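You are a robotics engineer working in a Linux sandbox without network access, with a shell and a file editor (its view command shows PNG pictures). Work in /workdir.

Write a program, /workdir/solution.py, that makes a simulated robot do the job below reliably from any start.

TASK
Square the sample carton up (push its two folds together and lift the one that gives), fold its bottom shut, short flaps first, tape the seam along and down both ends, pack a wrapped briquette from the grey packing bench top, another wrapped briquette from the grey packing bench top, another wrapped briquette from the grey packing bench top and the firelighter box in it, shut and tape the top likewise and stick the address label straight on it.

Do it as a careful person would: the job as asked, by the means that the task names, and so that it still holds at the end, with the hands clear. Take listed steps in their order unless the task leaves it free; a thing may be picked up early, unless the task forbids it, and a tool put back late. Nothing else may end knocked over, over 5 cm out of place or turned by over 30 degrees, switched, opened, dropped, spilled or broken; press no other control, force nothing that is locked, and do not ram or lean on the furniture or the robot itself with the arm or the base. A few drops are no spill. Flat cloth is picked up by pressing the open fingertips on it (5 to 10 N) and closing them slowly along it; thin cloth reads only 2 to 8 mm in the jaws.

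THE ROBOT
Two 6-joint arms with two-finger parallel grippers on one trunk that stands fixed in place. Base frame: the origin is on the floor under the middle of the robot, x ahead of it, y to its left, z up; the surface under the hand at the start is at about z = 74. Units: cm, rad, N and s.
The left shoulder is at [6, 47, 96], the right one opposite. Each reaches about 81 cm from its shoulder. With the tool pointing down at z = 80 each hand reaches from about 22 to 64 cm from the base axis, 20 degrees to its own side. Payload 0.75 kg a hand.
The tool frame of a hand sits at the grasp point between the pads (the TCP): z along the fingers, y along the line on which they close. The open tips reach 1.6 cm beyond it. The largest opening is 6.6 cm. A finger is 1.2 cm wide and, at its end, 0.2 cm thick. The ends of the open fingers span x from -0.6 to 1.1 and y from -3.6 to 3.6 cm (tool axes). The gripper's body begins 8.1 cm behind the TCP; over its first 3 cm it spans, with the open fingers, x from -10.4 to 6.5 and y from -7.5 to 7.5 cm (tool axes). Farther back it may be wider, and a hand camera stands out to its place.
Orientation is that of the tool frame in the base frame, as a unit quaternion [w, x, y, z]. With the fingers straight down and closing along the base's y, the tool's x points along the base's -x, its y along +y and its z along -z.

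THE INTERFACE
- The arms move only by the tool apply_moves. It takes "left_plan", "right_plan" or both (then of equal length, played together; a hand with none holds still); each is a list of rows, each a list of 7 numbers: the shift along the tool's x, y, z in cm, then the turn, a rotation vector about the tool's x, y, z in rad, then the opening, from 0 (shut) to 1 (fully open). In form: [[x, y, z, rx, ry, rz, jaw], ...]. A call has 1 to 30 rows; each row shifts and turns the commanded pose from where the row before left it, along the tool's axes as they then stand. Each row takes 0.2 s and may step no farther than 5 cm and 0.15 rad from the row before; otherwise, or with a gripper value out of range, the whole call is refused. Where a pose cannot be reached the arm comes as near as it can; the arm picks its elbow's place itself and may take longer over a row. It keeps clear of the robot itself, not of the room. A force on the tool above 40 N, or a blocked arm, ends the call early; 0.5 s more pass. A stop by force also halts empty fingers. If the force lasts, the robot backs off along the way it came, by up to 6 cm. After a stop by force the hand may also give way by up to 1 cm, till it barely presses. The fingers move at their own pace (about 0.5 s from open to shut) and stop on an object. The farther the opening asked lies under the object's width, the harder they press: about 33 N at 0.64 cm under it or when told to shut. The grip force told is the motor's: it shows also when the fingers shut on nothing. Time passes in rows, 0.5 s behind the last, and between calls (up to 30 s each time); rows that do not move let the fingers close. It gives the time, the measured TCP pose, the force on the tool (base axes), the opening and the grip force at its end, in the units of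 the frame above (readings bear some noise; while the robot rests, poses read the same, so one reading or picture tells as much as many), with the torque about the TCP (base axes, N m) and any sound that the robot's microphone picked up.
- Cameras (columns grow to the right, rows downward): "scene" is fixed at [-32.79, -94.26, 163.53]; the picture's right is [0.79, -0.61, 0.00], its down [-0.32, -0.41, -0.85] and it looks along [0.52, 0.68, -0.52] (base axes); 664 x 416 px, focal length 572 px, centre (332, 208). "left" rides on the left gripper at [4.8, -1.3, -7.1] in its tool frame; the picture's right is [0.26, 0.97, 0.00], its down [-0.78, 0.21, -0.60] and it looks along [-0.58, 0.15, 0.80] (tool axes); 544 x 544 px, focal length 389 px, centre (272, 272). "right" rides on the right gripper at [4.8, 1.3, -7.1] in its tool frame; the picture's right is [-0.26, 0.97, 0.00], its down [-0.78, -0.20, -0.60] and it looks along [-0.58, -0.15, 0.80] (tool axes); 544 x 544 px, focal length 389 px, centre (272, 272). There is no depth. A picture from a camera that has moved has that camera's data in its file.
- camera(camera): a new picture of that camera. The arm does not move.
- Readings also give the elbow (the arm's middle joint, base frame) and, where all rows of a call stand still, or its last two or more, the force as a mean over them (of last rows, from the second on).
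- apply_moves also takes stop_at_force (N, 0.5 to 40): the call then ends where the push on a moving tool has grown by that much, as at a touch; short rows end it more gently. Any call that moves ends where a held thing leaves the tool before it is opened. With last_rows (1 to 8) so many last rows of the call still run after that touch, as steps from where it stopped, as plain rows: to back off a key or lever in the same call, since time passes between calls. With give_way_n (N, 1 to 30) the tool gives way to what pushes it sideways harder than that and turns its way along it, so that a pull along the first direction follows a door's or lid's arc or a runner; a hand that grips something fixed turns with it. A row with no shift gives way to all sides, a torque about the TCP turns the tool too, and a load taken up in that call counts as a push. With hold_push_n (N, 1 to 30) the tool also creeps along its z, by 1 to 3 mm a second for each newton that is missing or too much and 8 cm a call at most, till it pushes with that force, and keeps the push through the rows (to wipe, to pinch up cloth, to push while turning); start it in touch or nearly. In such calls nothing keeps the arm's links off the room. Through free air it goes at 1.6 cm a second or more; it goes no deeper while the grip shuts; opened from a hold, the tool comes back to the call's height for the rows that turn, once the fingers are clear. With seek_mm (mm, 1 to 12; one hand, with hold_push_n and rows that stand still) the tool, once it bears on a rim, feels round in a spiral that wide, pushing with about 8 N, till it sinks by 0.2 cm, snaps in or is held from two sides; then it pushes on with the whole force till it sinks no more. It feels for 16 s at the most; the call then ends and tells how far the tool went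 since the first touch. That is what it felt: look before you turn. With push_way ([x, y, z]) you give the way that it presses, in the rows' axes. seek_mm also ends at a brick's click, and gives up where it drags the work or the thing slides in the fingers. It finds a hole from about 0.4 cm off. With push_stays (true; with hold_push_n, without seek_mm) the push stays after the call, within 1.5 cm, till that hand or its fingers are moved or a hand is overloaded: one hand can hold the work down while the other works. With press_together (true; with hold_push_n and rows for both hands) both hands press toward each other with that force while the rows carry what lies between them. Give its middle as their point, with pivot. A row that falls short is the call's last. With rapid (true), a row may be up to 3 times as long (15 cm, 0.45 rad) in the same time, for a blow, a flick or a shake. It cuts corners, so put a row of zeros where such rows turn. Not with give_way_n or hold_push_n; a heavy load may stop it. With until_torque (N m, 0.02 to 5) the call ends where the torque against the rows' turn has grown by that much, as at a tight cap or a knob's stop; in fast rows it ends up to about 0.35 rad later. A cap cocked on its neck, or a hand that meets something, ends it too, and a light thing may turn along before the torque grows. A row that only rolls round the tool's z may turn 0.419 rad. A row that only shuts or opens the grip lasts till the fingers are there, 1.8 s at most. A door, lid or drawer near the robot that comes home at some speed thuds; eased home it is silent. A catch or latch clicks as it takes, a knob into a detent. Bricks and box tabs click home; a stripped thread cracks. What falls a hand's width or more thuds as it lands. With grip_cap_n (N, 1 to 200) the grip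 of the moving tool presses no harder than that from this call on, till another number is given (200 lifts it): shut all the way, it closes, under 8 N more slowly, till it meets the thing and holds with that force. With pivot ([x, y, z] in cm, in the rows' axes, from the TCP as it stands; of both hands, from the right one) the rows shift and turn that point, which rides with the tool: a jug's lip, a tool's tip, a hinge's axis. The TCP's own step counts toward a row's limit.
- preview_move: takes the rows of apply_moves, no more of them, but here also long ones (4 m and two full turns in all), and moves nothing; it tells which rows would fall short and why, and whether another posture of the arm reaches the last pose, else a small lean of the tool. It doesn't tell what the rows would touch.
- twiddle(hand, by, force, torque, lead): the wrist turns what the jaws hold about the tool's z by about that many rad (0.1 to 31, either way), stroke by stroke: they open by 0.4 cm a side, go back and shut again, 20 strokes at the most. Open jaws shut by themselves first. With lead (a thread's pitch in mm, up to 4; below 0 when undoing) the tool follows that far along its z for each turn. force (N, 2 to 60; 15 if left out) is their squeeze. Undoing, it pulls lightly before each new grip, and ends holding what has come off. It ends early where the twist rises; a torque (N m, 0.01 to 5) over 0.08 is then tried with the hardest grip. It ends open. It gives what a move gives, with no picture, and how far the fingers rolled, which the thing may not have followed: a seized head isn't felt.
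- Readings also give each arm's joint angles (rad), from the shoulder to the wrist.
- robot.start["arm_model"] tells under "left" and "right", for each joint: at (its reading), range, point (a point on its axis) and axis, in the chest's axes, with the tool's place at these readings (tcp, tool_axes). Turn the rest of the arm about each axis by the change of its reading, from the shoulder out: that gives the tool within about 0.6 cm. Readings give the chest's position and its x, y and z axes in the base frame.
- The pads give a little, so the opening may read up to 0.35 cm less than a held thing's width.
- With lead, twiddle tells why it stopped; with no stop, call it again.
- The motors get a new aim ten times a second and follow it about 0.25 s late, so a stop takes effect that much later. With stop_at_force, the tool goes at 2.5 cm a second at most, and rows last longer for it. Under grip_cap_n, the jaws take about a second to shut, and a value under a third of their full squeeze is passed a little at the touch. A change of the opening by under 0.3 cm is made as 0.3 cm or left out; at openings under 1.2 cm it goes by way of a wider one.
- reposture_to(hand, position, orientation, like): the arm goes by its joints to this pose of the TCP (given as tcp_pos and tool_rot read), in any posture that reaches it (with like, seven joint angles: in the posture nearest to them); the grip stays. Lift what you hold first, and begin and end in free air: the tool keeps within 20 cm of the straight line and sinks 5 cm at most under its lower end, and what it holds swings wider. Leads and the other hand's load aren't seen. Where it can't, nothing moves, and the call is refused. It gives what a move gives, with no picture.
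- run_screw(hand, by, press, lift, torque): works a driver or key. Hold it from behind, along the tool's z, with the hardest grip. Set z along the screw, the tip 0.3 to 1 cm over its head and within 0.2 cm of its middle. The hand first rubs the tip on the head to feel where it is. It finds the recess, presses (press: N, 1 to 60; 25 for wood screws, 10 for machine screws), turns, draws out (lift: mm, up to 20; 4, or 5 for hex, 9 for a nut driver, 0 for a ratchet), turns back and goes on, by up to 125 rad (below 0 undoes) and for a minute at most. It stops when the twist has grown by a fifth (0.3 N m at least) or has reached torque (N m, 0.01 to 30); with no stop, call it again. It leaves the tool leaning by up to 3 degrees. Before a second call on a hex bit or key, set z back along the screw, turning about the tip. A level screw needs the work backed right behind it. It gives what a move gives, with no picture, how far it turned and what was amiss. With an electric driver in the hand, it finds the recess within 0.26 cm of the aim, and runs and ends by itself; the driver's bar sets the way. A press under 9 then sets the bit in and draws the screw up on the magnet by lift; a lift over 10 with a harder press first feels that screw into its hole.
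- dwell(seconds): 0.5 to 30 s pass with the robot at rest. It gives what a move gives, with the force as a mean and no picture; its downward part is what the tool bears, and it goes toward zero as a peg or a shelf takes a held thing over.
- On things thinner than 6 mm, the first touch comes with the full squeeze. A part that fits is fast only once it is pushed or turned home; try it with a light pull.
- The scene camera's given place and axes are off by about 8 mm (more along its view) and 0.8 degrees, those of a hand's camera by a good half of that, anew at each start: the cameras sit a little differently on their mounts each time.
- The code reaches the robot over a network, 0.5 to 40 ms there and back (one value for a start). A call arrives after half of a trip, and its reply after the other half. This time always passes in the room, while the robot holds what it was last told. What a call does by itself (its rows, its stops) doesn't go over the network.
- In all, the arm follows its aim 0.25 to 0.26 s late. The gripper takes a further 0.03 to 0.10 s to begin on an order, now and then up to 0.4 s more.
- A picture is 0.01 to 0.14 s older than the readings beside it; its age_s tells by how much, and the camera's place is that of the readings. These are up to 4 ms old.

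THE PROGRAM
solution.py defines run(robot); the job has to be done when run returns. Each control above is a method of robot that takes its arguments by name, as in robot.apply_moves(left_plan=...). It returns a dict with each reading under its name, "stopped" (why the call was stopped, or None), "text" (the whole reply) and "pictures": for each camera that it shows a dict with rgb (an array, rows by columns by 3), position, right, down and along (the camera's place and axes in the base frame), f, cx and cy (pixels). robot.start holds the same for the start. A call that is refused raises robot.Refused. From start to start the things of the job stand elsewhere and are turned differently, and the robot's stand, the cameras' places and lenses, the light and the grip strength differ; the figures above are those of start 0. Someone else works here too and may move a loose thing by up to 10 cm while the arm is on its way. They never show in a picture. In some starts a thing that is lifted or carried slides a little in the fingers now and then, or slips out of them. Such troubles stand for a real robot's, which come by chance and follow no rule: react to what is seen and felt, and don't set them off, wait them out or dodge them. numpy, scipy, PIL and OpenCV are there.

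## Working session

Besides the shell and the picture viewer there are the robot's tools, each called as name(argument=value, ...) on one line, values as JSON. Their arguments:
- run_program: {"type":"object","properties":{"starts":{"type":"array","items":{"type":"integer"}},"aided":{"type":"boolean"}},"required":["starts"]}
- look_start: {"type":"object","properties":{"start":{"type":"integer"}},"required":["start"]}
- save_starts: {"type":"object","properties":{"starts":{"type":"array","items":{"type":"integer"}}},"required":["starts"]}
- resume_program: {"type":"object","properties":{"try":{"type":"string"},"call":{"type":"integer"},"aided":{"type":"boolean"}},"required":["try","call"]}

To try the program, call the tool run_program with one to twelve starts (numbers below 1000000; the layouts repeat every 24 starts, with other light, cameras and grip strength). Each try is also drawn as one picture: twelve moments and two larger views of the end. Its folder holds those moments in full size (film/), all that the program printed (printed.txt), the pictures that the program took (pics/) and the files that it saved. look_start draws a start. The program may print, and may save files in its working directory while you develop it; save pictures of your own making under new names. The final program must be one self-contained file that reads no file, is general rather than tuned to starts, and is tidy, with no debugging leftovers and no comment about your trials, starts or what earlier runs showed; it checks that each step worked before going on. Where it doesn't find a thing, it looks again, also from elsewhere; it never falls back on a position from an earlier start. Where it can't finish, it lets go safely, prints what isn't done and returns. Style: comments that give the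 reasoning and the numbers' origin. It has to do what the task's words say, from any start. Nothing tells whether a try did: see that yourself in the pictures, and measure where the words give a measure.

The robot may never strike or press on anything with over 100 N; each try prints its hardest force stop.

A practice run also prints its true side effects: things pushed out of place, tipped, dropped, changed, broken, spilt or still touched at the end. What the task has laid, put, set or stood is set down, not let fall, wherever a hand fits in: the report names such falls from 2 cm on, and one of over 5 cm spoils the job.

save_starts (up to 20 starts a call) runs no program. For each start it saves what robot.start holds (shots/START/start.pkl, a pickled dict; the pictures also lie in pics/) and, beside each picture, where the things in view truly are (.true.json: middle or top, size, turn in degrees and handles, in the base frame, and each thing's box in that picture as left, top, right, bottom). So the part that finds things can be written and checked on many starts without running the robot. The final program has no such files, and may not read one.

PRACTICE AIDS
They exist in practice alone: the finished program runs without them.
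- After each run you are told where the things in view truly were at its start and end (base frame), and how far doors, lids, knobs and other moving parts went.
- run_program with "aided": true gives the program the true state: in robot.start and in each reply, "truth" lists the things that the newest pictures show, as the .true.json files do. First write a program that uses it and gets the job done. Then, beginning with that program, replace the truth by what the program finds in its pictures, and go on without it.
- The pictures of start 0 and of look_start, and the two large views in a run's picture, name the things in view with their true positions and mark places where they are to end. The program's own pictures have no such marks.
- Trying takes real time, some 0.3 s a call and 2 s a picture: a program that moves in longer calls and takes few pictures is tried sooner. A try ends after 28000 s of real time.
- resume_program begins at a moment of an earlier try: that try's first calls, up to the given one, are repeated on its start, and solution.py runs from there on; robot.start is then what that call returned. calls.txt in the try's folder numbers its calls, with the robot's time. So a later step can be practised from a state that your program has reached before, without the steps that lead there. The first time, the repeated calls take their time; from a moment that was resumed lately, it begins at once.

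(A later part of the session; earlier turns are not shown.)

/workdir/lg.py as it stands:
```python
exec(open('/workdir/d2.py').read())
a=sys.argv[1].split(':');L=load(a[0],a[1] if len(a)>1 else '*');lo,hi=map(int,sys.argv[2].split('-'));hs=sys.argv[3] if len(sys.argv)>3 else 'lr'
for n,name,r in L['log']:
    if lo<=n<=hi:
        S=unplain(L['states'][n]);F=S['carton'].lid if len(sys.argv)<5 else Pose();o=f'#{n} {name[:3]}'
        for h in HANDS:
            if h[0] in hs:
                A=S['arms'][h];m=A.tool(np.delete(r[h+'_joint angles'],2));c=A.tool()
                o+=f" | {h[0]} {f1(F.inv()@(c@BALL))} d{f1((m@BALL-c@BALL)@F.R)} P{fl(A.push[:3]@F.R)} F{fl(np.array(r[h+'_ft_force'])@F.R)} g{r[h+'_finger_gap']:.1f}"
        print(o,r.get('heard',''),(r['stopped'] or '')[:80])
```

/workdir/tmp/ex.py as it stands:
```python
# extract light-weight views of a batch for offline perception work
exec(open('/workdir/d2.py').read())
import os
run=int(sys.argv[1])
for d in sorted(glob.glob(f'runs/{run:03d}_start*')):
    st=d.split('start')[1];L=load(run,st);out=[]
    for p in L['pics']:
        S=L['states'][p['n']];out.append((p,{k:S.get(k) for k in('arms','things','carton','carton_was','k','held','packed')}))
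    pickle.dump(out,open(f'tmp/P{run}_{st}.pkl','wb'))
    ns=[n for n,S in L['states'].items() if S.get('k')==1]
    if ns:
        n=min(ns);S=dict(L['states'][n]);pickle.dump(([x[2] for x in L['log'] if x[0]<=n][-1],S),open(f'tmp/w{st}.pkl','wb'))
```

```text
truly, at the start (base frame, cm): sample carton middle [42.7, 26.5, 74.2], turned -90.0 degrees; wrapped briquette middle [27.1, -3.6, 75.9], turned -11.0 degrees; sample carton inside top [38.2, 26.5, 81.8], turned -90.0 degrees; wrapped briquette middle [32.7, -31.5, 75.9], turned -8.0 degrees; wrapped briquette middle [30.0, -14.3, 75.9], turned 30.0 degrees; firelighter box middle [38.2, -23.3, 75.5], turned 3.0 degrees; address label middle [42.7, -9.0, 81.5], turned -108.0 degrees; label feeder middle [45.1, -9.8, 77.7], turned -108.0 degrees; sample carton back bottom flap middle [33.9, 11.5, 75.1], turned to 0.0 degrees (shut 90.0, open 0.0); sample carton back wall middle [42.7, 11.5, 75.1], turned to 178.0 degrees (shut 90.0, open 0.0); sample carton right bottom flap middle [34.3, 7.9, 74.4], turned to -0.0 degrees (shut 90.0, open 0.0); sample carton right wall middle [42.8, 7.9, 74.4], turned to 2.0 degrees (shut 90.0, open 0.0); sample carton front bottom flap middle [33.8, 26.4, 74.2], turned to 0.0 degrees (shut 90.0, open 0.0); sample carton left bottom flap middle [34.2, 30.0, 74.8], turned to 0.0 degrees (shut 90.0, open 0.0); sample carton left wall middle [42.7, 30.0, 74.8], turned to 2.0 degrees (shut 90.0, open 0.0); sample carton back top flap middle [51.6, 11.5, 75.1], turned to 0.0 degrees (shut 90.0, open 0.0)
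truly, at the end (base frame, cm): sample carton left top flap middle [39.3, 27.4, 83.9], turned to 89.9 degrees (shut 90.0, open 0.0); sample carton back top flap middle [32.5, 22.5, 84.3], turned to 90.1 degrees (shut 90.0, open 0.0); sample carton left wall middle [40.9, 30.8, 79.2], turned to 89.6 degrees (shut 90.0, open 0.0); sample carton front top flap middle [39.4, 19.1, 84.3], turned to 90.2 degrees (shut 90.0, open 0.0); sample carton back wall middle [29.0, 24.2, 79.2], turned to 90.4 degrees (shut 90.0, open 0.0); red tape gun middle [36.1, 50.5, 76.9], turned 18.0 degrees; grate middle [39.0, -53.2, 74.8], turned 0.0 degrees; narrow clay tile middle [51.9, -55.5, 79.0], turned -90.0 degrees; narrow clay tile middle [55.3, -55.5, 79.0], turned -90.0 degrees; wide clay tile middle [58.7, -55.5, 79.0], turned -90.0 degrees
truly, parts that move: sample carton back bottom flap turns from 90 (shut) to 0 (open) degrees: 0 at the start, -0.9 to 90.6 on the way, 90 at the end; sample carton back wall turns from 90 (shut) to 0 (open) degrees: 178 at the start, 45 to 178 on the way, 90.4 at the end; sample carton right bottom flap turns from 90 (shut) to 0 (open) degrees: -0 at the start, -0 to 172 on the way, 89.7 at the end; sample carton right wall turns from 90 (shut) to 0 (open) degrees: 2 at the start, 2 to 135 on the way, 89.6 at the end; sample carton front bottom flap turns from 90 (shut) to 0 (open) degrees: 0 at the start, -0.9 to 90.5 on the way, 90 at the end; sample carton left bottom flap turns from 90 (shut) to 0 (open) degrees: 0 at the start, 0 to 172 on the way, 89.7 at the end; sample carton left wall turns from 90 (shut) to 0 (open) degrees: 2 at the start, 2 to 135 on the way, 89.6 at the end; sample carton back top flap turns from 90 (shut) to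 0 (open) degrees: 0 at the start, -2.3 to 90.3 on the way, 90.1 at the end

start 179: the program ran to its end; ended at 1685 s after 741 calls; force stops 0; side effects: none; picture: runs/099_start179/film.png
truly, at the start (base frame, cm): wrapped briquette middle [27.0, -1.5, 75.9], turned 0.0 degrees; sample carton inside top [30.0, 31.5, 81.8], turned -90.0 degrees; wrapped briquette middle [27.0, -8.9, 75.9], turned 2.0 degrees; wrapped briquette middle [44.6, -26.2, 75.9], turned 3.0 degrees; firelighter box middle [51.6, -16.1, 75.5], turned -2.0 degrees; address label middle [44.5, -4.5, 81.5], turned -90.0 degrees; label feeder middle [47.1, -4.5, 77.7], turned -90.0 degrees; sample carton left top flap middle [43.0, 35.0, 74.8], turned to 0.0 degrees (shut 90.0, open 0.0); sample carton front top flap middle [43.4, 31.5, 74.2], turned to 0.0 degrees (shut 90.0, open 0.0); sample carton left wall middle [34.5, 35.0, 74.8], turned to 2.0 degrees (shut 90.0, open 0.0); sample carton right wall middle [34.5, 13.0, 74.4], turned to 2.0 degrees (shut 90.0, open 0.0); sample carton back top flap middle [43.4, 16.5, 75.1], turned to 0.0 degrees (shut 90.0, open 0.0); sample carton back wall middle [34.5, 16.5, 75.1], turned to 178.0 degrees (shut 90.0, open 0.0); sample carton right top flap middle [43.0, 13.0, 74.4], turned to -0.0 degrees (shut 90.0, open 0.0); sample carton left bottom flap middle [26.0, 35.0, 74.8], turned to 0.0 degrees (shut 90.0, open 0.0); sample carton front bottom flap middle [25.6, 31.5, 74.2], turned to 0.0 degrees (shut 90.0, open 0.0)
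truly, at the end (base frame, cm): sample carton middle [43.0, 19.2, 79.2], turned -112.0 degrees; address label middle [33.4, 22.7, 84.5], turned -22.0 degrees; sample carton left top flap middle [38.7, 28.8, 83.9], turned to 89.9 degrees (shut 90.0, open 0.0); sample carton back top flap middle [32.2, 23.4, 84.3], turned to 90.0 degrees (shut 90.0, open 0.0); sample carton left wall middle [40.0, 32.4, 79.2], turned to 89.2 degrees (shut 90.0, open 0.0); sample carton front top flap middle [39.5, 20.6, 84.3], turned to 90.2 degrees (shut 90.0, open 0.0); sample carton back wall middle [28.7, 24.8, 79.2], turned to 90.8 degrees (shut 90.0, open 0.0); sample carton right top flap middle [33.1, 15.2, 83.9], turned to 89.9 degrees (shut 90.0, open 0.0); grate middle [39.0, -48.2, 74.8], turned 0.0 degrees; red tape gun middle [36.2, 56.7, 76.9], turned 6.0 degrees; narrow clay tile middle [51.9, -50.5, 79.0], turned -90.0 degrees; narrow clay tile middle [55.3, -50.5, 79.0], turned -90.0 degrees; sample carton right wall middle [31.7, 11.6, 79.2], turned to 89.2 degrees (shut 90.0, open 0.0); wide clay tile middle [58.7, -50.5, 79.0], turned -90.0 degrees; ash pan middle [39.7, -63.0, 75.8], turned -90.0 degrees; slotted block middle [57.0, -50.5, 75.3], turned -90.0 degrees
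truly, parts that move: sample carton left top flap turns from 90 (shut) to 0 (open) degrees: 0 at the start, 0 to 137.6 on the way, 89.9 at the end; sample carton front top flap turns from 90 (shut) to 0 (open) degrees: 0 at the start, -75.7 to 90.3 on the way, 90.2 at the end; sample carton left wall turns from 90 (shut) to 0 (open) degrees: 2 at the start, 2 to 135 on the way, 89.2 at the end; sample carton right wall turns from 90 (shut) to 0 (open) degrees: 2 at the start, 2 to 135 on the way, 89.2 at the end; sample carton back top flap turns from 90 (shut) to 0 (open) degrees: 0 at the start, -1.5 to 90.3 on the way, 90 at the end; sample carton back wall turns from 90 (shut) to 0 (open) degrees: 178 at the start, 45 to 178 on the way, 90.8 at the end; sample carton right top flap turns from 90 (shut) to 0 (open) degrees: -0 at the start, -0 to 136.9 on the way, 89.9 at the end; sample carton left bottom flap turns from 90 (shut) to 0 (open) degrees: 0 at the start, 0 to 172 on the way, 89.7 at the end

start 181: the program ran to its end; ended at 1917 s after 831 calls; force stops 0; side effects: none; picture: runs/099_start181/film.png
truly, at the start (base frame, cm): wrapped briquette middle [27.0, -21.3, 75.9], turned 4.0 degrees; sample carton inside top [30.0, 26.5, 81.8], turned -90.0 degrees; wrapped briquette middle [27.0, -6.5, 75.9], turned 0.0 degrees; wrapped briquette middle [27.0, -13.9, 75.9], turned 2.0 degrees; firelighter box middle [40.5, -23.5, 75.5], turned -35.0 degrees; address label middle [44.5, -9.5, 81.5], turned -90.0 degrees; sample carton back wall middle [34.5, 11.5, 75.1], turned to 178.0 degrees (shut 90.0, open 0.0); sample carton left wall middle [34.5, 30.0, 74.8], turned to 2.0 degrees (shut 90.0, open 0.0); sample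 carton back top flap middle [43.4, 11.5, 75.1], turned to 0.0 degrees (shut 90.0, open 0.0); sample carton front top flap middle [43.4, 26.5, 74.2], turned to 0.0 degrees (shut 90.0, open 0.0); sample carton left top flap middle [43.0, 30.0, 74.8], turned to 0.0 degrees (shut 90.0, open 0.0); sample carton back bottom flap middle [25.6, 11.5, 75.1], turned to 0.0 degrees (shut 90.0, open 0.0); sample carton front bottom flap middle [25.6, 26.5, 74.2], turned to 0.0 degrees (shut 90.0, open 0.0); sample carton right wall middle [34.5, 8.0, 74.4], turned to 2.0 degrees (shut 90.0, open 0.0); sample carton left bottom flap middle [26.0, 30.0, 74.8], turned to 0.0 degrees (shut 90.0, open 0.0); sample carton right top flap middle [43.0, 8.0, 74.4], turned to -0.0 degrees (shut 90.0, open 0.0)
truly, at the end (base frame, cm): address label middle [33.9, 21.3, 84.5], turned -28.0 degrees; sample carton back top flap middle [33.1, 21.9, 84.3], turned to 90.1 degrees (shut 90.0, open 0.0); sample carton front top flap middle [40.0, 18.4, 84.3], turned to 90.2 degrees (shut 90.0, open 0.0); sample carton back wall middle [29.7, 23.7, 79.2], turned to 91.0 degrees (shut 90.0, open 0.0); red tape gun middle [36.8, 52.1, 76.9], turned 14.0 degrees; sample carton right top flap middle [33.0, 13.7, 83.9], turned to 89.9 degrees (shut 90.0, open 0.0); grate middle [39.0, -53.2, 74.8], turned 0.0 degrees; narrow clay tile middle [51.9, -55.5, 79.0], turned -90.0 degrees; narrow clay tile middle [55.3, -55.5, 79.0], turned -90.0 degrees; sample carton right wall middle [31.2, 10.4, 79.2], turned to 89.0 degrees (shut 90.0, open 0.0); wide clay tile middle [58.7, -55.5, 79.0], turned -90.0 degrees
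truly, parts that move: sample carton back wall turns from 90 (shut) to 0 (open) degrees: 178 at the start, 45 to 178 on the way, 91 at the end; sample carton left wall turns from 90 (shut) to 0 (open) degrees: 2 at the start, 2 to 135 on the way, 89 at the end; sample carton back top flap turns from 90 (shut) to 0 (open) degrees: 0 at the start, -1.4 to 90.3 on the way, 90.1 at the end; sample carton front top flap turns from 90 (shut) to 0 (open) degrees: 0 at the start, -79.6 to 90.3 on the way, 90.2 at the end; sample carton left top flap turns from 90 (shut) to 0 (open) degrees: 0 at the start, 0 to 138 on the way, 89.9 at the end; sample carton back bottom flap turns from 90 (shut) to 0 (open) degrees: 0 at the start, -1.5 to 90.7 on the way, 90 at the end; sample carton front bottom flap turns from 90 (shut) to 0 (open) degrees: 0 at the start, -1.5 to 90.5 on the way, 90 at the end; sample carton right wall turns from 90 (shut) to 0 (open) degrees: 2 at the start, 2 to 135 on the way, 89 at the end

start 182: the program ran to its end; ended at 1895 s after 791 calls; force stops 0; side effects: none; picture: runs/099_start182/film.png
truly, at the start (base frame, cm): wrapped briquette middle [27.0, -6.5, 75.9], turned 0.0 degrees; sample carton inside top [30.0, 26.5, 81.8], turned -90.0 degrees; wrapped briquette middle [27.0, -13.9, 75.9], turned 2.0 degrees; wrapped briquette middle [27.0, -21.3, 75.9], turned 4.0 degrees; firelighter box middle [48.0, -29.2, 75.5], turned -64.0 degrees; address label middle [44.5, -9.5, 81.5], turned -90.0 degrees; label feeder middle [47.1, -9.5, 77.7], turned -90.0 degrees; sample carton right wall middle [34.5, 8.0, 74.4], turned to 2.0 degrees (shut 90.0, open 0.0); sample carton back bottom flap middle [25.6, 11.5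, 75.1], turned to 0.0 degrees (shut 90.0, open 0.0); sample carton right bottom flap middle [26.0, 8.0, 74.4], turned to -0.0 degrees (shut 90.0, open 0.0); sample carton back wall middle [34.5, 11.5, 75.1], turned to 178.0 degrees (shut 90.0, open 0.0); sample carton right top flap middle [43.0, 8.0, 74.4], turned to -0.0 degrees (shut 90.0, open 0.0); sample carton back top flap middle [43.4, 11.5, 75.1], turned to 0.0 degrees (shut 90.0, open 0.0); sample carton front bottom flap middle [25.6, 26.5, 74.2], turned to 0.0 degrees (shut 90.0, open 0.0); sample carton left bottom flap middle [26.0, 30.0, 74.8], turned to 0.0 degrees (shut 90.0, open 0.0); sample carton left wall middle [34.5, 30.0, 74.8], turned to 2.0 degrees (shut 90.0, open 0.0)
truly, at the end (base frame, cm): sample carton middle [43.0, 17.0, 79.2], turned -116.0 degrees; address label middle [33.5, 21.3, 84.5], turned -26.0 degrees; sample carton back top flap middle [32.5, 21.9, 84.3], turned to 90.1 degrees (shut 90.0, open 0.0); sample carton front top flap middle [39.6, 18.7, 84.3], turned to 90.2 degrees (shut 90.0, open 0.0); sample carton back wall middle [29.1, 23.6, 79.2], turned to 90.8 degrees (shut 90.0, open 0.0); red tape gun middle [36.6, 52.4, 76.9], turned 14.0 degrees; sample carton right top flap middle [32.8, 13.7, 83.9], turned to 89.9 degrees (shut 90.0, open 0.0); grate middle [39.0, -53.2, 74.8], turned 0.0 degrees; narrow clay tile middle [51.9, -55.5, 79.0], turned -90.0 degrees; narrow clay tile middle [55.3, -55.5, 79.0], turned -90.0 degrees; sample carton right wall middle [31.1, 10.3, 79.2], turned to 89.2 degrees (shut 90.0, open 0.0); wide clay tile middle [58.7, -55.5, 79.0], turned -90.0 degrees
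truly, parts that move: sample carton right wall turns from 90 (shut) to 0 (open) degrees: 2 at the start, 2 to 135 on the way, 89.2 at the end; sample carton back bottom flap turns from 90 (shut) to 0 (open) degrees: 0 at the start, -1.5 to 90.5 on the way, 90 at the end; sample carton right bottom flap turns from 90 (shut) to 0 (open) degrees: -0 at the start, -0 to 172 on the way, 89.7 at the end; sample carton back wall turns from 90 (shut) to 0 (open) degrees: 178 at the start, 45 to 178 on the way, 90.8 at the end; sample carton right top flap turns from 90 (shut) to 0 (open) degrees: -0 at the start, -0 to 137.3 on the way, 89.9 at the end; sample carton back top flap turns from 90 (shut) to 0 (open) degrees: 0 at the start, -2.1 to 90.3 on the way, 90.1 at the end; sample carton front bottom flap turns from 90 (shut) to 0 (open) degrees: 0 at the start, -1.5 to 90.5 on the way, 90 at the end; sample carton left bottom flap turns from 90 (shut) to 0 (open) degrees: 0 at the start, 0 to 172 on the way, 89.7 at the end

start 184: the program ran to its end; ended at 1770 s after 779 calls; force stops 0; side effects: none; picture: runs/099_start184/film.png
truly, at the start (base frame, cm): wrapped briquette middle [28.4, -19.0, 75.9], turned 4.0 degrees; sample carton inside top [34.0, 32.7, 81.8], turned -93.0 degrees; wrapped briquette middle [30.9, -7.6, 75.9], turned 29.0 degrees; wrapped briquette middle [27.3, 0.9, 75.9], turned 0.0 degrees; firelighter box middle [50.9, -24.2, 75.5], turned -6.0 degrees; address label middle [48.4, -1.9, 81.5], turned -75.0 degrees; sample carton left wall middle [38.7, 36.0, 74.8], turned to 2.0 degrees (shut 90.0, open 0.0); sample carton left top flap middle [47.2, 35.4, 74.8], turned to 0.0 degrees (shut 90.0, open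 0.0); sample carton front top flap middle [47.3, 31.9, 74.2], turned to 0.0 degrees (shut 90.0, open 0.0); sample carton left bottom flap middle [30.2, 36.5, 74.8], turned to 0.0 degrees (shut 90.0, open 0.0); sample carton front bottom flap middle [29.6, 33.0, 74.2], turned to 0.0 degrees (shut 90.0, open 0.0); sample carton back wall middle [37.6, 17.5, 75.1], turned to 178.0 degrees (shut 90.0, open 0.0); sample carton back top flap middle [46.4, 17.0, 75.1], turned to 0.0 degrees (shut 90.0, open 0.0); sample carton back bottom flap middle [28.7, 18.0, 75.1], turned to 0.0 degrees (shut 90.0, open 0.0); sample carton right wall middle [37.4, 14.0, 74.4], turned to 2.0 degrees (shut 90.0, open 0.0); sample carton right bottom flap middle [28.9, 14.5, 74.4], turned to -0.0 degrees (shut 90.0, open 0.0)
truly, at the end (base frame, cm): address label middle [31.4, 23.7, 84.5], turned -19.0 degrees; sample carton back top flap middle [30.6, 24.0, 84.3], turned to 90.1 degrees (shut 90.0, open 0.0); sample carton front top flap middle [38.0, 21.7, 84.3], turned to 90.2 degrees (shut 90.0, open 0.0); sample carton left wall middle [38.0, 33.4, 79.2], turned to 89.0 degrees (shut 90.0, open 0.0); sample carton back wall middle [27.0, 25.3, 79.2], turned to 91.0 degrees (shut 90.0, open 0.0); sample carton right top flap middle [31.8, 15.9, 83.9], turned to 89.9 degrees (shut 90.0, open 0.0); grate middle [39.0, -48.2, 74.8], turned 0.0 degrees; narrow clay tile middle [51.9, -50.5, 79.0], turned -90.0 degrees; narrow clay tile middle [55.3, -50.5, 79.0], turned -90.0 degrees; sample carton right wall middle [30.6, 12.3, 79.2], turned to 89.0 degrees (shut 90.0, open 0.0); red tape gun middle [41.4, 60.5, 76.9], turned 8.0 degrees; wide clay tile middle [58.7, -50.5, 79.0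], turned -90.0 degrees; ash pan middle [39.7, -63.0, 75.8], turned -90.0 degrees; slotted block middle [57.0, -50.5, 75.3], turned -90.0 degrees; wide clay tile middle [62.1, -50.5, 79.0], turned -90.0 degrees
truly, parts that move: sample carton left wall turns from 90 (shut) to 0 (open) degrees: 2 at the start, 2 to 135 on the way, 89 at the end; sample carton left top flap turns from 90 (shut) to 0 (open) degrees: 0 at the start, 0 to 137.6 on the way, 89.9 at the end; sample carton front top flap turns from 90 (shut) to 0 (open) degrees: 0 at the start, -77.7 to 90.3 on the way, 90.2 at the end; sample carton left bottom flap turns from 90 (shut) to 0 (open) degrees: 0 at the start, 0 to 172 on the way, 89.7 at the end; sample carton front bottom flap turns from 90 (shut) to 0 (open) degrees: 0 at the start, -1.5 to 90.5 on the way, 90 at the end; sample carton back wall turns from 90 (shut) to 0 (open) degrees: 178 at the start, 45 to 178 on the way, 91 at the end; sample carton back top flap turns from 90 (shut) to 0 (open) degrees: 0 at the start, -1.9 to 90.3 on the way, 90.1 at the end; sample carton back bottom flap turns from 90 (shut) to 0 (open) degrees: 0 at the start, -1.4 to 90.6 on the way, 90 at the end

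start 186: the program ran to its end; ended at 1720 s after 745 calls; force stops 0; side effects: none; picture: runs/099_start186/film.png
truly, at the start (base frame, cm): wrapped briquette middle [27.0, -18.9, 75.9], turned 2.0 degrees; sample carton inside top [30.0, 21.5, 81.8], turned -90.0 degrees; wrapped briquette middle [27.0, -26.3, 75.9], turned 4.0 degrees; wrapped briquette middle [27.0, -11.5, 75.9], turned 0.0 degrees; firelighter box middle [46.0, -27.4, 75.5], turned 174.0 degrees; address label middle [44.5, -14.5, 81.5], turned -90.0 degrees; sample carton back wall middle [34.5, 6.5, 75.1], turned to 178.0 degrees (shut 90.0, open 0.0); sample carton back bottom flap middle [25.6, 6.5, 75.1], turned to 0.0 degrees (shut 90.0, open 0.0); sample carton right wall middle [34.5, 3.0, 74.4], turned to 2.0 degrees (shut 90.0, open 0.0); sample carton back top flap middle [43.4, 6.5, 75.1], turned to 0.0 degrees (shut 90.0, open 0.0); sample carton right top flap middle [43.0, 3.0, 74.4], turned to -0.0 degrees (shut 90.0, open 0.0); sample carton left wall middle [34.5, 25.0, 74.8], turned to 2.0 degrees (shut 90.0, open 0.0); sample carton front bottom flap middle [25.6, 21.5, 74.2], turned to 0.0 degrees (shut 90.0, open 0.0); sample carton front top flap middle [43.4, 21.5, 74.2], turned to 0.0 degrees (shut 90.0, open 0.0); sample carton left bottom flap middle [26.0, 25.0, 74.8], turned to 0.0 degrees (shut 90.0, open 0.0); sample carton left top flap middle [43.0, 25.0, 74.8], turned to 0.0 degrees (shut 90.0, open 0.0)
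truly, at the end (base frame, cm): sample carton middle [43.2, 17.7, 79.2], turned -116.0 degrees; address label middle [33.4, 21.8, 84.5], turned -25.0 degrees; sample carton left top flap middle [39.5, 27.5, 83.9], turned to 89.9 degrees (shut 90.0, open 0.0); sample carton back top flap middle [32.7, 22.5, 84.3], turned to 90.0 degrees (shut 90.0, open 0.0); sample carton left wall middle [41.1, 31.0, 79.2], turned to 88.9 degrees (shut 90.0, open 0.0); sample carton front top flap middle [39.8, 19.3, 84.3], turned to 90.2 degrees (shut 90.0, open 0.0); red tape gun middle [36.1, 47.3, 76.9], turned 10.0 degrees; sample carton back wall middle [29.3, 24.1, 79.2], turned to 91.1 degrees (shut 90.0, open 0.0); sample carton right top flap middle [33.0, 14.3, 83.9], turned to 89.9 degrees (shut 90.0, open 0.0); grate middle [39.0, -58.2, 74.8], turned 0.0 degrees; narrow clay tile middle [51.9, -60.5, 79.0], turned -90.0 degrees; sample carton right wall middle [31.4, 10.8, 79.2], turned to 88.9 degrees (shut 90.0, open 0.0); narrow clay tile middle [55.3, -60.5, 79.0], turned -90.0 degrees; label feeder middle [47.1, -14.5, 77.7], turned -90.0 degrees
truly, parts that move: sample carton back wall turns from 90 (shut) to 0 (open) degrees: 178 at the start, 45 to 178 on the way, 91.1 at the end; sample carton back bottom flap turns from 90 (shut) to 0 (open) degrees: 0 at the start, -1.5 to 90.5 on the way, 90 at the end; sample carton right wall turns from 90 (shut) to 0 (open) degrees: 2 at the start, 2 to 135 on the way, 88.9 at the end; sample carton back top flap turns from 90 (shut) to 0 (open) degrees: 0 at the start, -2.1 to 90.3 on the way, 90 at the end; sample carton right top flap turns from 90 (shut) to 0 (open) degrees: -0 at the start, -0 to 137.4 on the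 way, 89.9 at the end; sample carton left wall turns from 90 (shut) to 0 (open) degrees: 2 at the start, 2 to 135 on the way, 88.9 at the end; sample carton front bottom flap turns from 90 (shut) to 0 (open) degrees: 0 at the start, -1.5 to 90.5 on the way, 90 at the end; sample carton front top flap turns from 90 (shut) to 0 (open) degrees: 0 at the start, -79.2 to 90.3 on the way, 90.2 at the end

start 188: the program ran to its end; ended at 1782 s after 764 calls; force stops 0; side effects: none; picture: runs/099_start188/film.png
truly, at the start (base frame, cm): wrapped briquette middle [27.4, -4.6, 75.9], turned -161.0 degrees; sample carton inside top [29.8, 31.0, 81.8], turned -116.0 degrees; wrapped briquette middle [33.8, -13.6, 75.9], turned -13.0 degrees; wrapped briquette middle [25.7, -22.3, 75.9], turned -3.0 degrees; firelighter box middle [49.6, -27.9, 75.5], turned 41.0 degrees; address label middle [47.4, -10.4, 81.5], turned -84.0 degrees; sample carton back top flap middle [35.2, 11.7, 75.1], turned to 0.0 degrees (shut 90.0, open 0.0); sample carton back wall middle [27.2, 15.6, 75.1], turned to 178.0 degrees (shut 90.0, open 0.0); sample carton front top flap middle [41.8, 25.2, 74.2], turned to 0.0 degrees (shut 90.0, open 0.0); sample carton right top flap middle [33.3, 8.7, 74.4], turned to -0.0 degrees (shut 90.0, open 0.0); label feeder middle [50.0, -10.1, 77.7], turned -84.0 degrees; sample carton left top flap middle [42.9, 28.5, 74.8], turned to 0.0 degrees (shut 90.0, open 0.0); sample carton left wall middle [35.3, 32.2, 74.8], turned to 2.0 degrees (shut 90.0, open 0.0); carton leaflet middle [62.8, 20.1, 87.3], turned -90.0 degrees; sample carton back bottom flap middle [19.2, 19.5, 75.1], turned to 0.0 degrees (shut 90.0, open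 0.0); sample carton front bottom flap middle [25.8, 32.9, 74.2], turned to 0.0 degrees (shut 90.0, open 0.0)
truly, at the end (base frame, cm): address label middle [31.3, 20.2, 84.5], turned -19.0 degrees; sample carton left top flap middle [36.2, 26.4, 83.9], turned to 89.9 degrees (shut 90.0, open 0.0); sample carton back top flap middle [30.2, 20.7, 84.3], turned to 90.2 degrees (shut 90.0, open 0.0); sample carton left wall middle [37.4, 30.0, 79.2], turned to 90.2 degrees (shut 90.0, open 0.0); sample carton front top flap middle [37.5, 18.1, 84.3], turned to 90.2 degrees (shut 90.0, open 0.0); sample carton back wall middle [26.5, 21.9, 79.2], turned to 89.8 degrees (shut 90.0, open 0.0); sample carton right top flap middle [31.4, 12.4, 83.9], turned to 89.9 degrees (shut 90.0, open 0.0); grate middle [39.0, -53.2, 74.8], turned 0.0 degrees; red tape gun middle [46.3, 52.9, 76.9], turned 14.0 degrees; narrow clay tile middle [51.9, -55.5, 79.0], turned -90.0 degrees; narrow clay tile middle [55.3, -55.5, 79.0], turned -90.0 degrees; wide clay tile middle [58.7, -55.5, 79.0], turned -90.0 degrees; sample carton right wall middle [30.2, 8.8, 79.2], turned to 90.2 degrees (shut 90.0, open 0.0)
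truly, parts that move: sample carton back top flap turns from 90 (shut) to 0 (open) degrees: 0 at the start, -1.8 to 90.3 on the way, 90.2 at the end; sample carton back wall turns from 90 (shut) to 0 (open) degrees: 178 at the start, 45 to 178 on the way, 89.8 at the end; sample carton front top flap turns from 90 (shut) to 0 (open) degrees: 0 at the start, -75.2 to 90.3 on the way, 90.2 at the end; sample carton right top flap turns from 90 (shut) to 0 (open) degrees: -0 at the start, -0 to 143.2 on the way, 89.9 at the end; sample carton left top flap turns from 90 (shut) to 0 (open) degrees: 0 at the start, 0 to 134.9 on the way, 89.9 at the end; sample carton left wall turns from 90 (shut) to 0 (open) degrees: 2 at the start, 2 to 135 on the way, 90.2 at the end; sample carton back bottom flap turns from 90 (shut) to 0 (open) degrees: 0 at the start, -1.2 to 90.7 on the way, 90 at the end; sample carton front bottom flap turns from 90 (shut) to 0 (open) degrees: 0 at the start, -1.5 to 90.7 on the way, 90 at the end

start 190: the program ran to its end; ended at 1689 s after 727 calls; force stops 0; side effects: none; picture: runs/099_start190/film.png
truly, at the start (base frame, cm): wrapped briquette middle [27.0, 3.5, 75.9], turned 0.0 degrees; sample carton inside top [30.0, 36.5, 81.8], turned -90.0 degrees; wrapped briquette middle [27.0, -3.9, 75.9], turned 2.0 degrees; wrapped briquette middle [27.0, -11.3, 75.9], turned 4.0 degrees; firelighter box middle [38.6, -18.4, 75.5], turned -83.0 degrees; address label middle [44.5, 0.5, 81.5], turned -90.0 degrees; label feeder middle [47.1, 0.5, 77.7], turned -90.0 degrees; sample carton left top flap middle [43.0, 40.0, 74.8], turned to 0.0 degrees (shut 90.0, open 0.0); sample carton left wall middle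 [34.5, 40.0, 74.8], turned to 2.0 degrees (shut 90.0, open 0.0); sample carton front top flap middle [43.4, 36.5, 74.2], turned to 0.0 degrees (shut 90.0, open 0.0); sample carton right wall middle [34.5, 18.0, 74.4], turned to 2.0 degrees (shut 90.0, open 0.0); sample carton right top flap middle [43.0, 18.0, 74.4], turned to -0.0 degrees (shut 90.0, open 0.0); sample carton right bottom flap middle [26.0, 18.0, 74.4], turned to -0.0 degrees (shut 90.0, open 0.0); sample carton back wall middle [34.5, 21.5, 75.1], turned to 178.0 degrees (shut 90.0, open 0.0); sample carton left bottom flap middle [26.0, 40.0, 74.8], turned to 0.0 degrees (shut 90.0, open 0.0); sample carton back top flap middle [43.4, 21.5, 75.1], turned to 0.0 degrees (shut 90.0, open 0.0)
truly, at the end (base frame, cm): sample carton middle [42.3, 21.8, 79.2], turned -110.0 degrees; address label middle [32.2, 25.5, 84.5], turned -20.0 degrees; sample carton back top flap middle [31.4, 25.7, 84.3], turned to 90.0 degrees (shut 90.0, open 0.0); sample carton front top flap middle [38.7, 23.1, 84.3], turned to 90.2 degrees (shut 90.0, open 0.0); sample carton left wall middle [38.9, 34.9, 79.2], turned to 89.6 degrees (shut 90.0, open 0.0); sample carton back wall middle [27.8, 27.0, 79.2], turned to 90.4 degrees (shut 90.0, open 0.0); sample carton right top flap middle [32.5, 17.5, 83.9], turned to 89.9 degrees (shut 90.0, open 0.0); grate middle [39.0, -43.2, 74.8], turned 0.0 degrees; narrow clay tile middle [51.9, -45.5, 79.0], turned -90.0 degrees; narrow clay tile middle [55.3, -45.5, 79.0], turned -90.0 degrees; ash pan middle [39.7, -58.0, 75.8], turned -90.0 degrees; red tape gun middle [36.0, 61.3, 76.9], turned 10.0 degrees; wide clay tile middle [58.7, -45.5, 79.0], turned -90.0 degrees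; sample carton right wall middle [31.1, 13.9, 79.2], turned to 89.6 degrees (shut 90.0, open 0.0); slotted block middle [57.0, -45.5, 75.3], turned -90.0 degrees; wide clay tile middle [62.1, -45.5, 79.0], turned -90.0 degrees
truly, parts that move: sample carton left top flap turns from 90 (shut) to 0 (open) degrees: 0 at the start, 0 to 136.2 on the way, 89.9 at the end; sample carton left wall turns from 90 (shut) to 0 (open) degrees: 2 at the start, 2 to 135 on the way, 89.6 at the end; sample carton front top flap turns from 90 (shut) to 0 (open) degrees: 0 at the start, -76.7 to 90.3 on the way, 90.2 at the end; sample carton right wall turns from 90 (shut) to 0 (open) degrees: 2 at the start, 2 to 135 on the way, 89.6 at the end; sample carton right top flap turns from 90 (shut) to 0 (open) degrees: -0 at the start, -0 to 141.1 on the way, 89.9 at the end; sample carton right bottom flap turns from 90 (shut) to 0 (open) degrees: -0 at the start, -0 to 172 on the way, 89.7 at the end; sample carton back wall turns from 90 (shut) to 0 (open) degrees: 178 at the start, 45 to 178 on the way, 90.4 at the end; sample carton left bottom flap turns from 90 (shut) to 0 (open) degrees: 0 at the start, 0 to 172 on the way, 89.7 at the end

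start 191: the program ran to its end; ended at 1743 s after 724 calls; force stops 0; side effects: none; picture: runs/099_start191/film.png
truly, at the start (base frame, cm): wrapped briquette middle [31.9, -9.2, 75.9], turned -177.0 degrees; sample carton inside top [30.0, 31.5, 81.8], turned -90.0 degrees; wrapped briquette middle [27.0, -16.3, 75.9], turned 4.0 degrees; wrapped briquette middle [27.0, -1.5, 75.9], turned 0.0 degrees; firelighter box middle [44.0, -23.6, 75.5], turned 160.0 degrees; address label middle [44.5, -4.5, 81.5], turned -90.0 degrees; label feeder middle [47.1, -4.5, 77.7], turned -90.0 degrees; sample carton back wall middle [34.5, 16.5, 75.1], turned to 178.0 degrees (shut 90.0, open 0.0); sample carton back top flap middle [43.4, 16.5, 75.1], turned to 0.0 degrees (shut 90.0, open 0.0); sample carton right wall middle [34.5, 13.0, 74.4], turned to 2.0 degrees (shut 90.0, open 0.0); sample carton back bottom flap middle [25.6, 16.5, 75.1], turned to 0.0 degrees (shut 90.0, open 0.0); sample carton left wall middle [34.5, 35.0, 74.8], turned to 2.0 degrees (shut 90.0, open 0.0); sample carton right bottom flap middle [26.0, 13.0, 74.4], turned to -0.0 degrees (shut 90.0, open 0.0); sample carton right top flap middle [43.0, 13.0, 74.4], turned to -0.0 degrees (shut 90.0, open 0.0); sample carton front top flap middle [43.4, 31.5, 74.2], turned to 0.0 degrees (shut 90.0, open 0.0); sample carton front bottom flap middle [25.6, 31.5, 74.2], turned to 0.0 degrees (shut 90.0, open 0.0)
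truly, at the end (base frame, cm): sample carton middle [43.3, 18.7, 79.2], turned -114.0 degrees; address label middle [33.4, 22.4, 84.5], turned -24.0 degrees; sample carton back top flap middle [32.6, 23.1, 84.3], turned to 90.2 degrees (shut 90.0, open 0.0); sample carton left wall middle [40.7, 31.9, 79.2], turned to 88.6 degrees (shut 90.0, open 0.0); sample carton front top flap middle [39.8, 20.3, 84.3], turned to 90.2 degrees (shut 90.0, open 0.0); sample carton back wall middle [29.1, 24.7, 79.2], turned to 91.4 degrees (shut 90.0, open 0.0); sample carton right top flap middle [33.1, 15.0, 83.9], turned to 89.9 degrees (shut 90.0, open 0.0); grate middle [39.0, -48.2, 74.8], turned 0.0 degrees; narrow clay tile middle [51.9, -50.5, 79.0], turned -90.0 degrees; red tape gun middle [36.9, 56.3, 76.9], turned 2.0 degrees; narrow clay tile middle [55.3, -50.5, 79.0], turned -90.0 degrees; wide clay tile middle [58.7, -50.5, 79.0], turned -90.0 degrees; sample carton right wall middle [31.6, 11.5, 79.2], turned to 88.6 degrees (shut 90.0, open 0.0); ash pan middle [39.7, -63.0, 75.8], turned -90.0 degrees; slotted block middle [57.0, -50.5, 75.3], turned -90.0 degrees; wide clay tile middle [62.1, -50.5, 79.0], turned -90.0 degrees
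truly, parts that move: sample carton back wall turns from 90 (shut) to 0 (open) degrees: 178 at the start, 45 to 178 on the way, 91.4 at the end; sample carton back top flap turns from 90 (shut) to 0 (open) degrees: 0 at the start, -1.4 to 90.3 on the way, 90.2 at the end; sample carton right wall turns from 90 (shut) to 0 (open) degrees: 2 at the start, 2 to 135 on the way, 88.6 at the end; sample carton back bottom flap turns from 90 (shut) to 0 (open) degrees: 0 at the start, 0 to 90.6 on the way, 90 at the end; sample carton left wall turns from 90 (shut) to 0 (open) degrees: 2 at the start, 2 to 135 on the way, 88.6 at the end; sample carton right bottom flap turns from 90 (shut) to 0 (open) degrees: -0 at the start, -0 to 172 on the way, 89.7 at the end; sample carton right top flap turns from 90 (shut) to 0 (open) degrees: -0 at the start, -0 to 135.4 on the way, 89.9 at the end; sample carton front top flap turns from 90 (shut) to 0 (open) degrees: 0 at the start, -77.6 to 90.3 on the way, 90.2 at the end
```

```bash
cd /workdir; ./tr 99 | cut -c1-220; grep -v reposture runs/099_start171/out.txt | cut -c1-260
```

```text
## start171
  !! #111  < square go go play>
square the carton: stopped in row 7 (left hand): the force on the tool passed its limit at 40 N (the readings are from after the stop); the commanded pose is now the meas
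  NO ROOM square the carton [12]  l/30: r/30: joint2 r0 -5.9;
  !! #119  < square plan >
square the carton: there is no room to square the carton.
  !! #127  < square plan >
  !! #135  < square plan >
GAVE UP
END 144 265.9
## start172
  #725 LABEL [-0.6 2.6 0.8]
  #746 LABEL [-0.4 2.6 0.5]
END 753 1738.3
## start174
  !! #329  < tape>
tape the bottom: the tape is not all along the seam and down both ends.
  !! #380  < return_gun put follow begin travel play>
put the tape gun back: stopped in row 13 (left hand): the held thing left the tool; the commanded pose is now the measured one.
  #877 LABEL [-1.0 2.9 0.0]
  #899 LABEL [-0.7 2.8 -0.1]
END 906 2066.4
## start176
  #733 LABEL [-0.0 3.2 0.2]
  #754 LABEL [0.1 3.3 0.3]
END 761 1761.3
## start179
  #719 LABEL [-0.6 2.5 0.3]
  #734 LABEL [-0.4 2.5 -0.2]
END 741 1685.0
## start181
  !! #235  < tack roll_tape roll(10, 0, 15, np.float64(1.5), np.float64(-7.0)) go go joint5=4.57 r15/16>
tack the bottom shut: the left arm cannot reach along its way.
  !! #259  < tack take_gun pick_gun pick go go play>
tack the bottom shut: stopped in row 8 (left hand): the held thing left the tool; the commanded pose is now the measured one.
  !! #540  < pack pick go go play>
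pack the firelighter box: stopped in row 8 (left hand): the held thing left the tool; the commanded pose is now the measured one.
  !! #680  < tack take_gun>
tack the top shut: the tape gun has turned in the fingers.
  #809 LABEL [-0.4 2.8 0.3]
  #824 LABEL [-0.3 2.9 0.1]
END 831 1917.3
## start182
  #763 LABEL [-0.4 2.7 0.6]
  #784 LABEL [-0.1 2.7 0.2]
END 791 1894.5
## start184
  !! #501  < pack begin travel play>
pack the firelighter box: stopped in row 8 (left hand): the held thing left the tool; the commanded pose is now the measured one.
  !! #701  < return_gun put follow begin travel play>
put the tape gun back: stopped in row 6 (left hand): the held thing left the tool; the commanded pose is now the measured one.
  #757 LABEL [-0.3 3.0 0.1]
  #772 LABEL [-0.2 3.0 0.1]
END 779 1769.6
## start186
  #717 LABEL [-0.4 3.0 0.5]
  #738 LABEL [-0.4 3.0 0.5]
END 745 1719.7
## start188
  !! #242  < tack take_gun>
tack the bottom shut: the tape gun has turned in the fingers.
  #742 LABEL [-0.2 2.5 -0.2]
  #757 LABEL [-0.1 2.5 -0.5]
END 764 1782.0
## start190
  #705 LABEL [-0.1 3.2 0.4]
  #720 LABEL [-0.1 3.2 0.2]
END 727 1688.8
## start191
  #702 LABEL [-0.9 2.9 0.7]
  #717 LABEL [-0.7 2.8 -0.3]
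END 724 1742.5
== 0 find the things @0 t=0.0
== 1 make room @71 t=129.4
  #77 carton [40.4 22.9 102.1] 2 [0 0 0 0] sh 0.96 err [-0.2 -0.3 -0.1 -0.3] true 2 [nan 0 0 -0]
  #80 first briquette [26.3 -3.5 157.0] err [-0.2 -0.3 0.0]
  #100 carton [36.1 18.8 88.0] 2 [0 0 0 0] sh 0.96 err [-0.2 -0.3 -0.1 -0.3] true 2 [0 0 0 -0]
== 2 square the carton @100 t=199.3
  #106 carton [36.1 18.8 88.1] 2 [0 0 0 0] sh 0.96 err [-0.2 -0.3 -0.1 -0.2] true 2 [nan nan 0 -0]
#111 l [36.3 23.3 92.4] d [ 0.5  0.9 -0.1] r1.1 F [-2.  1. -1.] g 6.59 stopped in row 7 (left hand): the force on the tool passed its limit at 40 N (the readings 
#111 r [35.7  6.3 89.6] d [ 1.6 -1.7 -1.4] r2.2 F [-0. -2.  1.] g 6.59 stopped in row 7 (left hand): the force on the tool passed its limit at 40 N (the readings 
  !! #111  < wrapped square go go play>
Trying to square the carton: stopped in row 7 (left hand): the force on the tool passed its limit at 40 N (the readings are from after the stop); the commanded pose is now the measured one.
#114 r [40.9 -2.1 99.9] d [-0.   0.   0.2] r0.4 F [-5. -5. -2.] g 6.59  {'heard': 'thud'}
  #119 carton [41.8 13.1 119.5] 69 [0 0 0 0] sh 0.79 err [-0.2 -0.3 -0.0 -0.4] true 69 [1 0 0 0]
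  NO ROOM square the carton [12]  l/30: r/30: joint2 r0 -5.9;
  !! #119  < wrapped square plan choose choose>
Trying to square the carton: there is no room to square the carton.
  #127 carton [41.8 13.2 119.3] 69 [0 0 0 0] sh 0.76 err [-0.2 -0.2 -0.0 -0.5] true 69 [nan 0 0 0]
  NO ROOM square the carton [12]  l/30: r/30: joint2 r0 -5.9;
  !! #127  < wrapped square plan choose choose>
Trying to square the carton: there is no room to square the carton.
  #135 carton [41.8 13.2 119.2] 69 [0 0 0 0] sh 0.78 err [-0.2 -0.3 -0.0 -0.6] true 69 [nan 0 0 nan]
  NO ROOM square the carton [12]  l/30: r/30: joint2 r0 -5.9;
  !! #135  < wrapped square plan choose choose>
Trying to square the carton: there is no room to square the carton.
GAVE UP
  #140 tape gun [29.9 49.2 11.1] err [-0.0 -0.3 0.1]
END 144 265.9
```

```bash
cd /workdir && ./py lg.py 99:171 107-115 lr | cut -c1-200; ./py lg.py 99:172 100-115 lr | cut -c1-200; grep -n "== 2" runs/099_*/out.txt | cut -c1-80;  ls runs/099_start171/film; ./py tmp/ex.py 99; ./py tapes.py 99
```

```text
#107 app | l [20.1 -0.0 -0.3] d[-0.1 0.1 0.0] P[0 0 0] F[-0 -0 2] g6.6 | r [-22.4 -5.5 21.8] d[0.1 0.1 0.3] P[0 0 0] F[2 -2 -1] g6.6  
#108 app | l [20.1 -0.0 -0.3] d[-0.0 0.2 -0.0] P[0 0 0] F[1 -0 1] g6.6 | r [-20.3 0.0 -0.3] d[-0.1 0.2 -0.5] P[0 0 0] F[4 -2 -1] g6.6  
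#109 app | l [16.1 0.0 -11.1] d[1.5 -0.2 -0.3] P[0 0 0] F[9 -2 -5] g6.6 | r [-18.1 0.0 -2.7] d[-1.4 -1.2 -0.8] P[0 0 0] F[-3 -4 1] g6.6  
#110 app | l [6.2 0.0 2.1] d[2.9 -1.4 -0.5] P[0 0 0] F[19 1 -1] g6.6 | r [-11.9 0.0 1.6] d[-2.8 -3.3 -2.1] P[0 0 0] F[-11 -6 -5] g6.6  
#111 app | l [3.7 0.0 4.4] d[0.9 -0.5 -0.1] P[0 0 0] F[1 2 -1] g6.6 | r [-11.9 0.0 1.5] d[-1.7 -1.6 -1.4] P[0 0 0] F[-2 0 1] g6.6  stopped in row 7 (left hand): the force on the tool passed its limit 
#112 rep | l [4.6 -0.5 4.4] d[0.2 -0.1 -0.0] P[0 0 0] F[1 0 0] g6.6 | r [-13.6 -1.6 0.1] d[-0.2 -0.3 0.0] P[0 0 0] F[-2 0 0] g6.6  
#113 rep | l [4.6 -0.5 4.4] d[0.2 -0.1 -0.0] P[0 0 0] F[1 -0 -1] g6.6 | r [-13.6 -1.6 0.1] d[-0.3 -0.3 -0.1] P[0 0 0] F[-0 -1 -1] g6.6  
#114 app | l [4.6 -0.5 4.4] d[0.1 -0.0 -0.0] P[0 0 0] F[0 -0 1] g6.6 | r [-20.5 -4.9 11.9] d[0.0 0.0 0.2] P[0 0 0] F[-5 5 -2] g6.6 thud 
#115 dwe | l [4.6 -0.5 4.4] d[0.1 -0.0 -0.0] P[0 0 0] F[-0 -0 0] g6.6 | r [-20.5 -4.9 11.9] d[0.0 0.1 0.2] P[0 0 0] F[-5 6 -1] g6.6  
#100 app | l [15.5 0.0 -9.6] d[0.1 0.1 -0.1] P[0 0 0] F[-1 0 -2] g6.6 | r [-15.7 0.0 1.6] d[-0.1 0.1 -0.4] P[0 0 0] F[5 -2 -1] g6.6  
#101 app | l [15.5 0.0 -9.6] d[0.1 0.1 -0.1] P[0 0 0] F[-0 -0 -2] g6.6 | r [-20.1 -5.0 11.2] d[-0.1 -0.1 0.2] P[0 0 0] F[-4 2 -1] g6.6  
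#102 dwe | l [15.5 0.0 -9.6] d[0.1 0.1 0.0] P[0 0 0] F[0 1 -2] g6.6 | r [-20.1 -5.0 11.2] d[-0.1 -0.1 0.2] P[0 0 0] F[-4 2 -2] g6.6  
#104 app | l [17.4 7.1 12.8] d[0.0 0.1 0.1] P[0 0 0] F[0 0 -1] g6.6 | r [-20.1 -5.0 11.2] d[-0.1 -0.0 0.2] P[0 0 0] F[-3 2 -2] g6.6  
#105 dwe | l [17.4 7.1 12.8] d[0.1 0.1 0.2] P[0 0 0] F[-1 -0 -2] g6.6 | r [-20.1 -5.0 11.2] d[-0.1 -0.1 0.3] P[0 0 0] F[-4 2 -1] g6.6  
#107 app | l [17.5 6.9 12.8] d[0.1 0.1 0.2] P[0 0 0] F[-1 -0 -2] g6.6 | r [-20.1 -5.0 11.2] d[-0.1 -0.1 -0.4] P[0 0 0] F[6 -3 1] g6.6  
#108 dwe | l [17.5 6.9 12.8] d[0.1 0.1 0.2] P[0 0 0] F[-1 -1 -2] g6.6 | r [-20.1 -5.0 11.2] d[-0.1 -0.0 -0.4] P[0 0 0] F[5 -3 0] g6.6  
#110 app | l [17.4 7.1 12.8] d[0.1 0.1 0.2] P[0 0 0] F[1 -2 -0] g6.6 | r [-20.1 -5.0 11.2] d[-0.1 -0.1 -0.4] P[0 0 0] F[5 -2 0] g6.6  
#111 dwe | l [17.4 7.1 12.8] d[0.2 0.1 0.2] P[0 0 0] F[0 -3 -1] g6.6 | r [-20.1 -5.0 11.2] d[-0.1 -0.1 -0.4] P[0 0 0] F[4 -2 0] g6.6  
#113 rep | l [17.4 7.0 12.8] d[0.2 0.1 0.1] P[0 0 0] F[0 0 -0] g6.6 | r [-20.1 -4.9 11.2] d[-0.1 -0.1 -0.3] P[0 0 0] F[5 -2 -1] g6.6  
#114 rep | l [17.6 7.1 13.0] d[-0.0 0.0 -0.0] P[0 0 0] F[0 1 0] g6.6 | r [-20.1 -4.9 11.2] d[-0.1 -0.1 -0.3] P[0 0 0] F[1 -1 0] g6.6  
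#115 app | l [14.5 0.1 -5.4] d[0.0 0.0 0.1] P[0 0 0] F[-1 4 1] g6.6 | r [-20.2 -5.0 10.9] d[0.0 -0.0 -0.0] P[0 0 0] F[1 -1 -1] g6.6  
runs/099_start171/out.txt:6:== 2 square the carton @100 t=199.3
runs/099_start172/out.txt:5:== 2 square the carton @87 t=167.2
runs/099_start174/out.txt:6:== 2 square the carton @102 t=202.8
runs/099_start176/out.txt:6:== 2 square the carton @100 t=206.7
runs/099_start179/out.txt:6:== 2 square the carton @102 t=196.7
runs/099_start181/out.txt:5:== 2 square the carton @92 t=174.4
runs/099_start182/out.txt:5:== 2 square the carton @90 t=176.1
runs/099_start184/out.txt:7:== 2 square the carton @113 t=214.3
runs/099_start186/out.txt:5:== 2 square the carton @90 t=163.7
runs/099_start188/out.txt:6:== 2 square the carton @104 t=206.0
runs/099_start190/out.txt:6:== 2 square the carton @105 t=210.7
runs/099_start191/out.txt:5:== 2 square the carton @90 t=183.2
00_0s.png
01_21s.png
02_32s.png
03_48s.png
04_71s.png
05_98s.png
06_112s.png
07_140s.png
08_169s.png
09_198s.png
10_225s.png
11_266s.png
```

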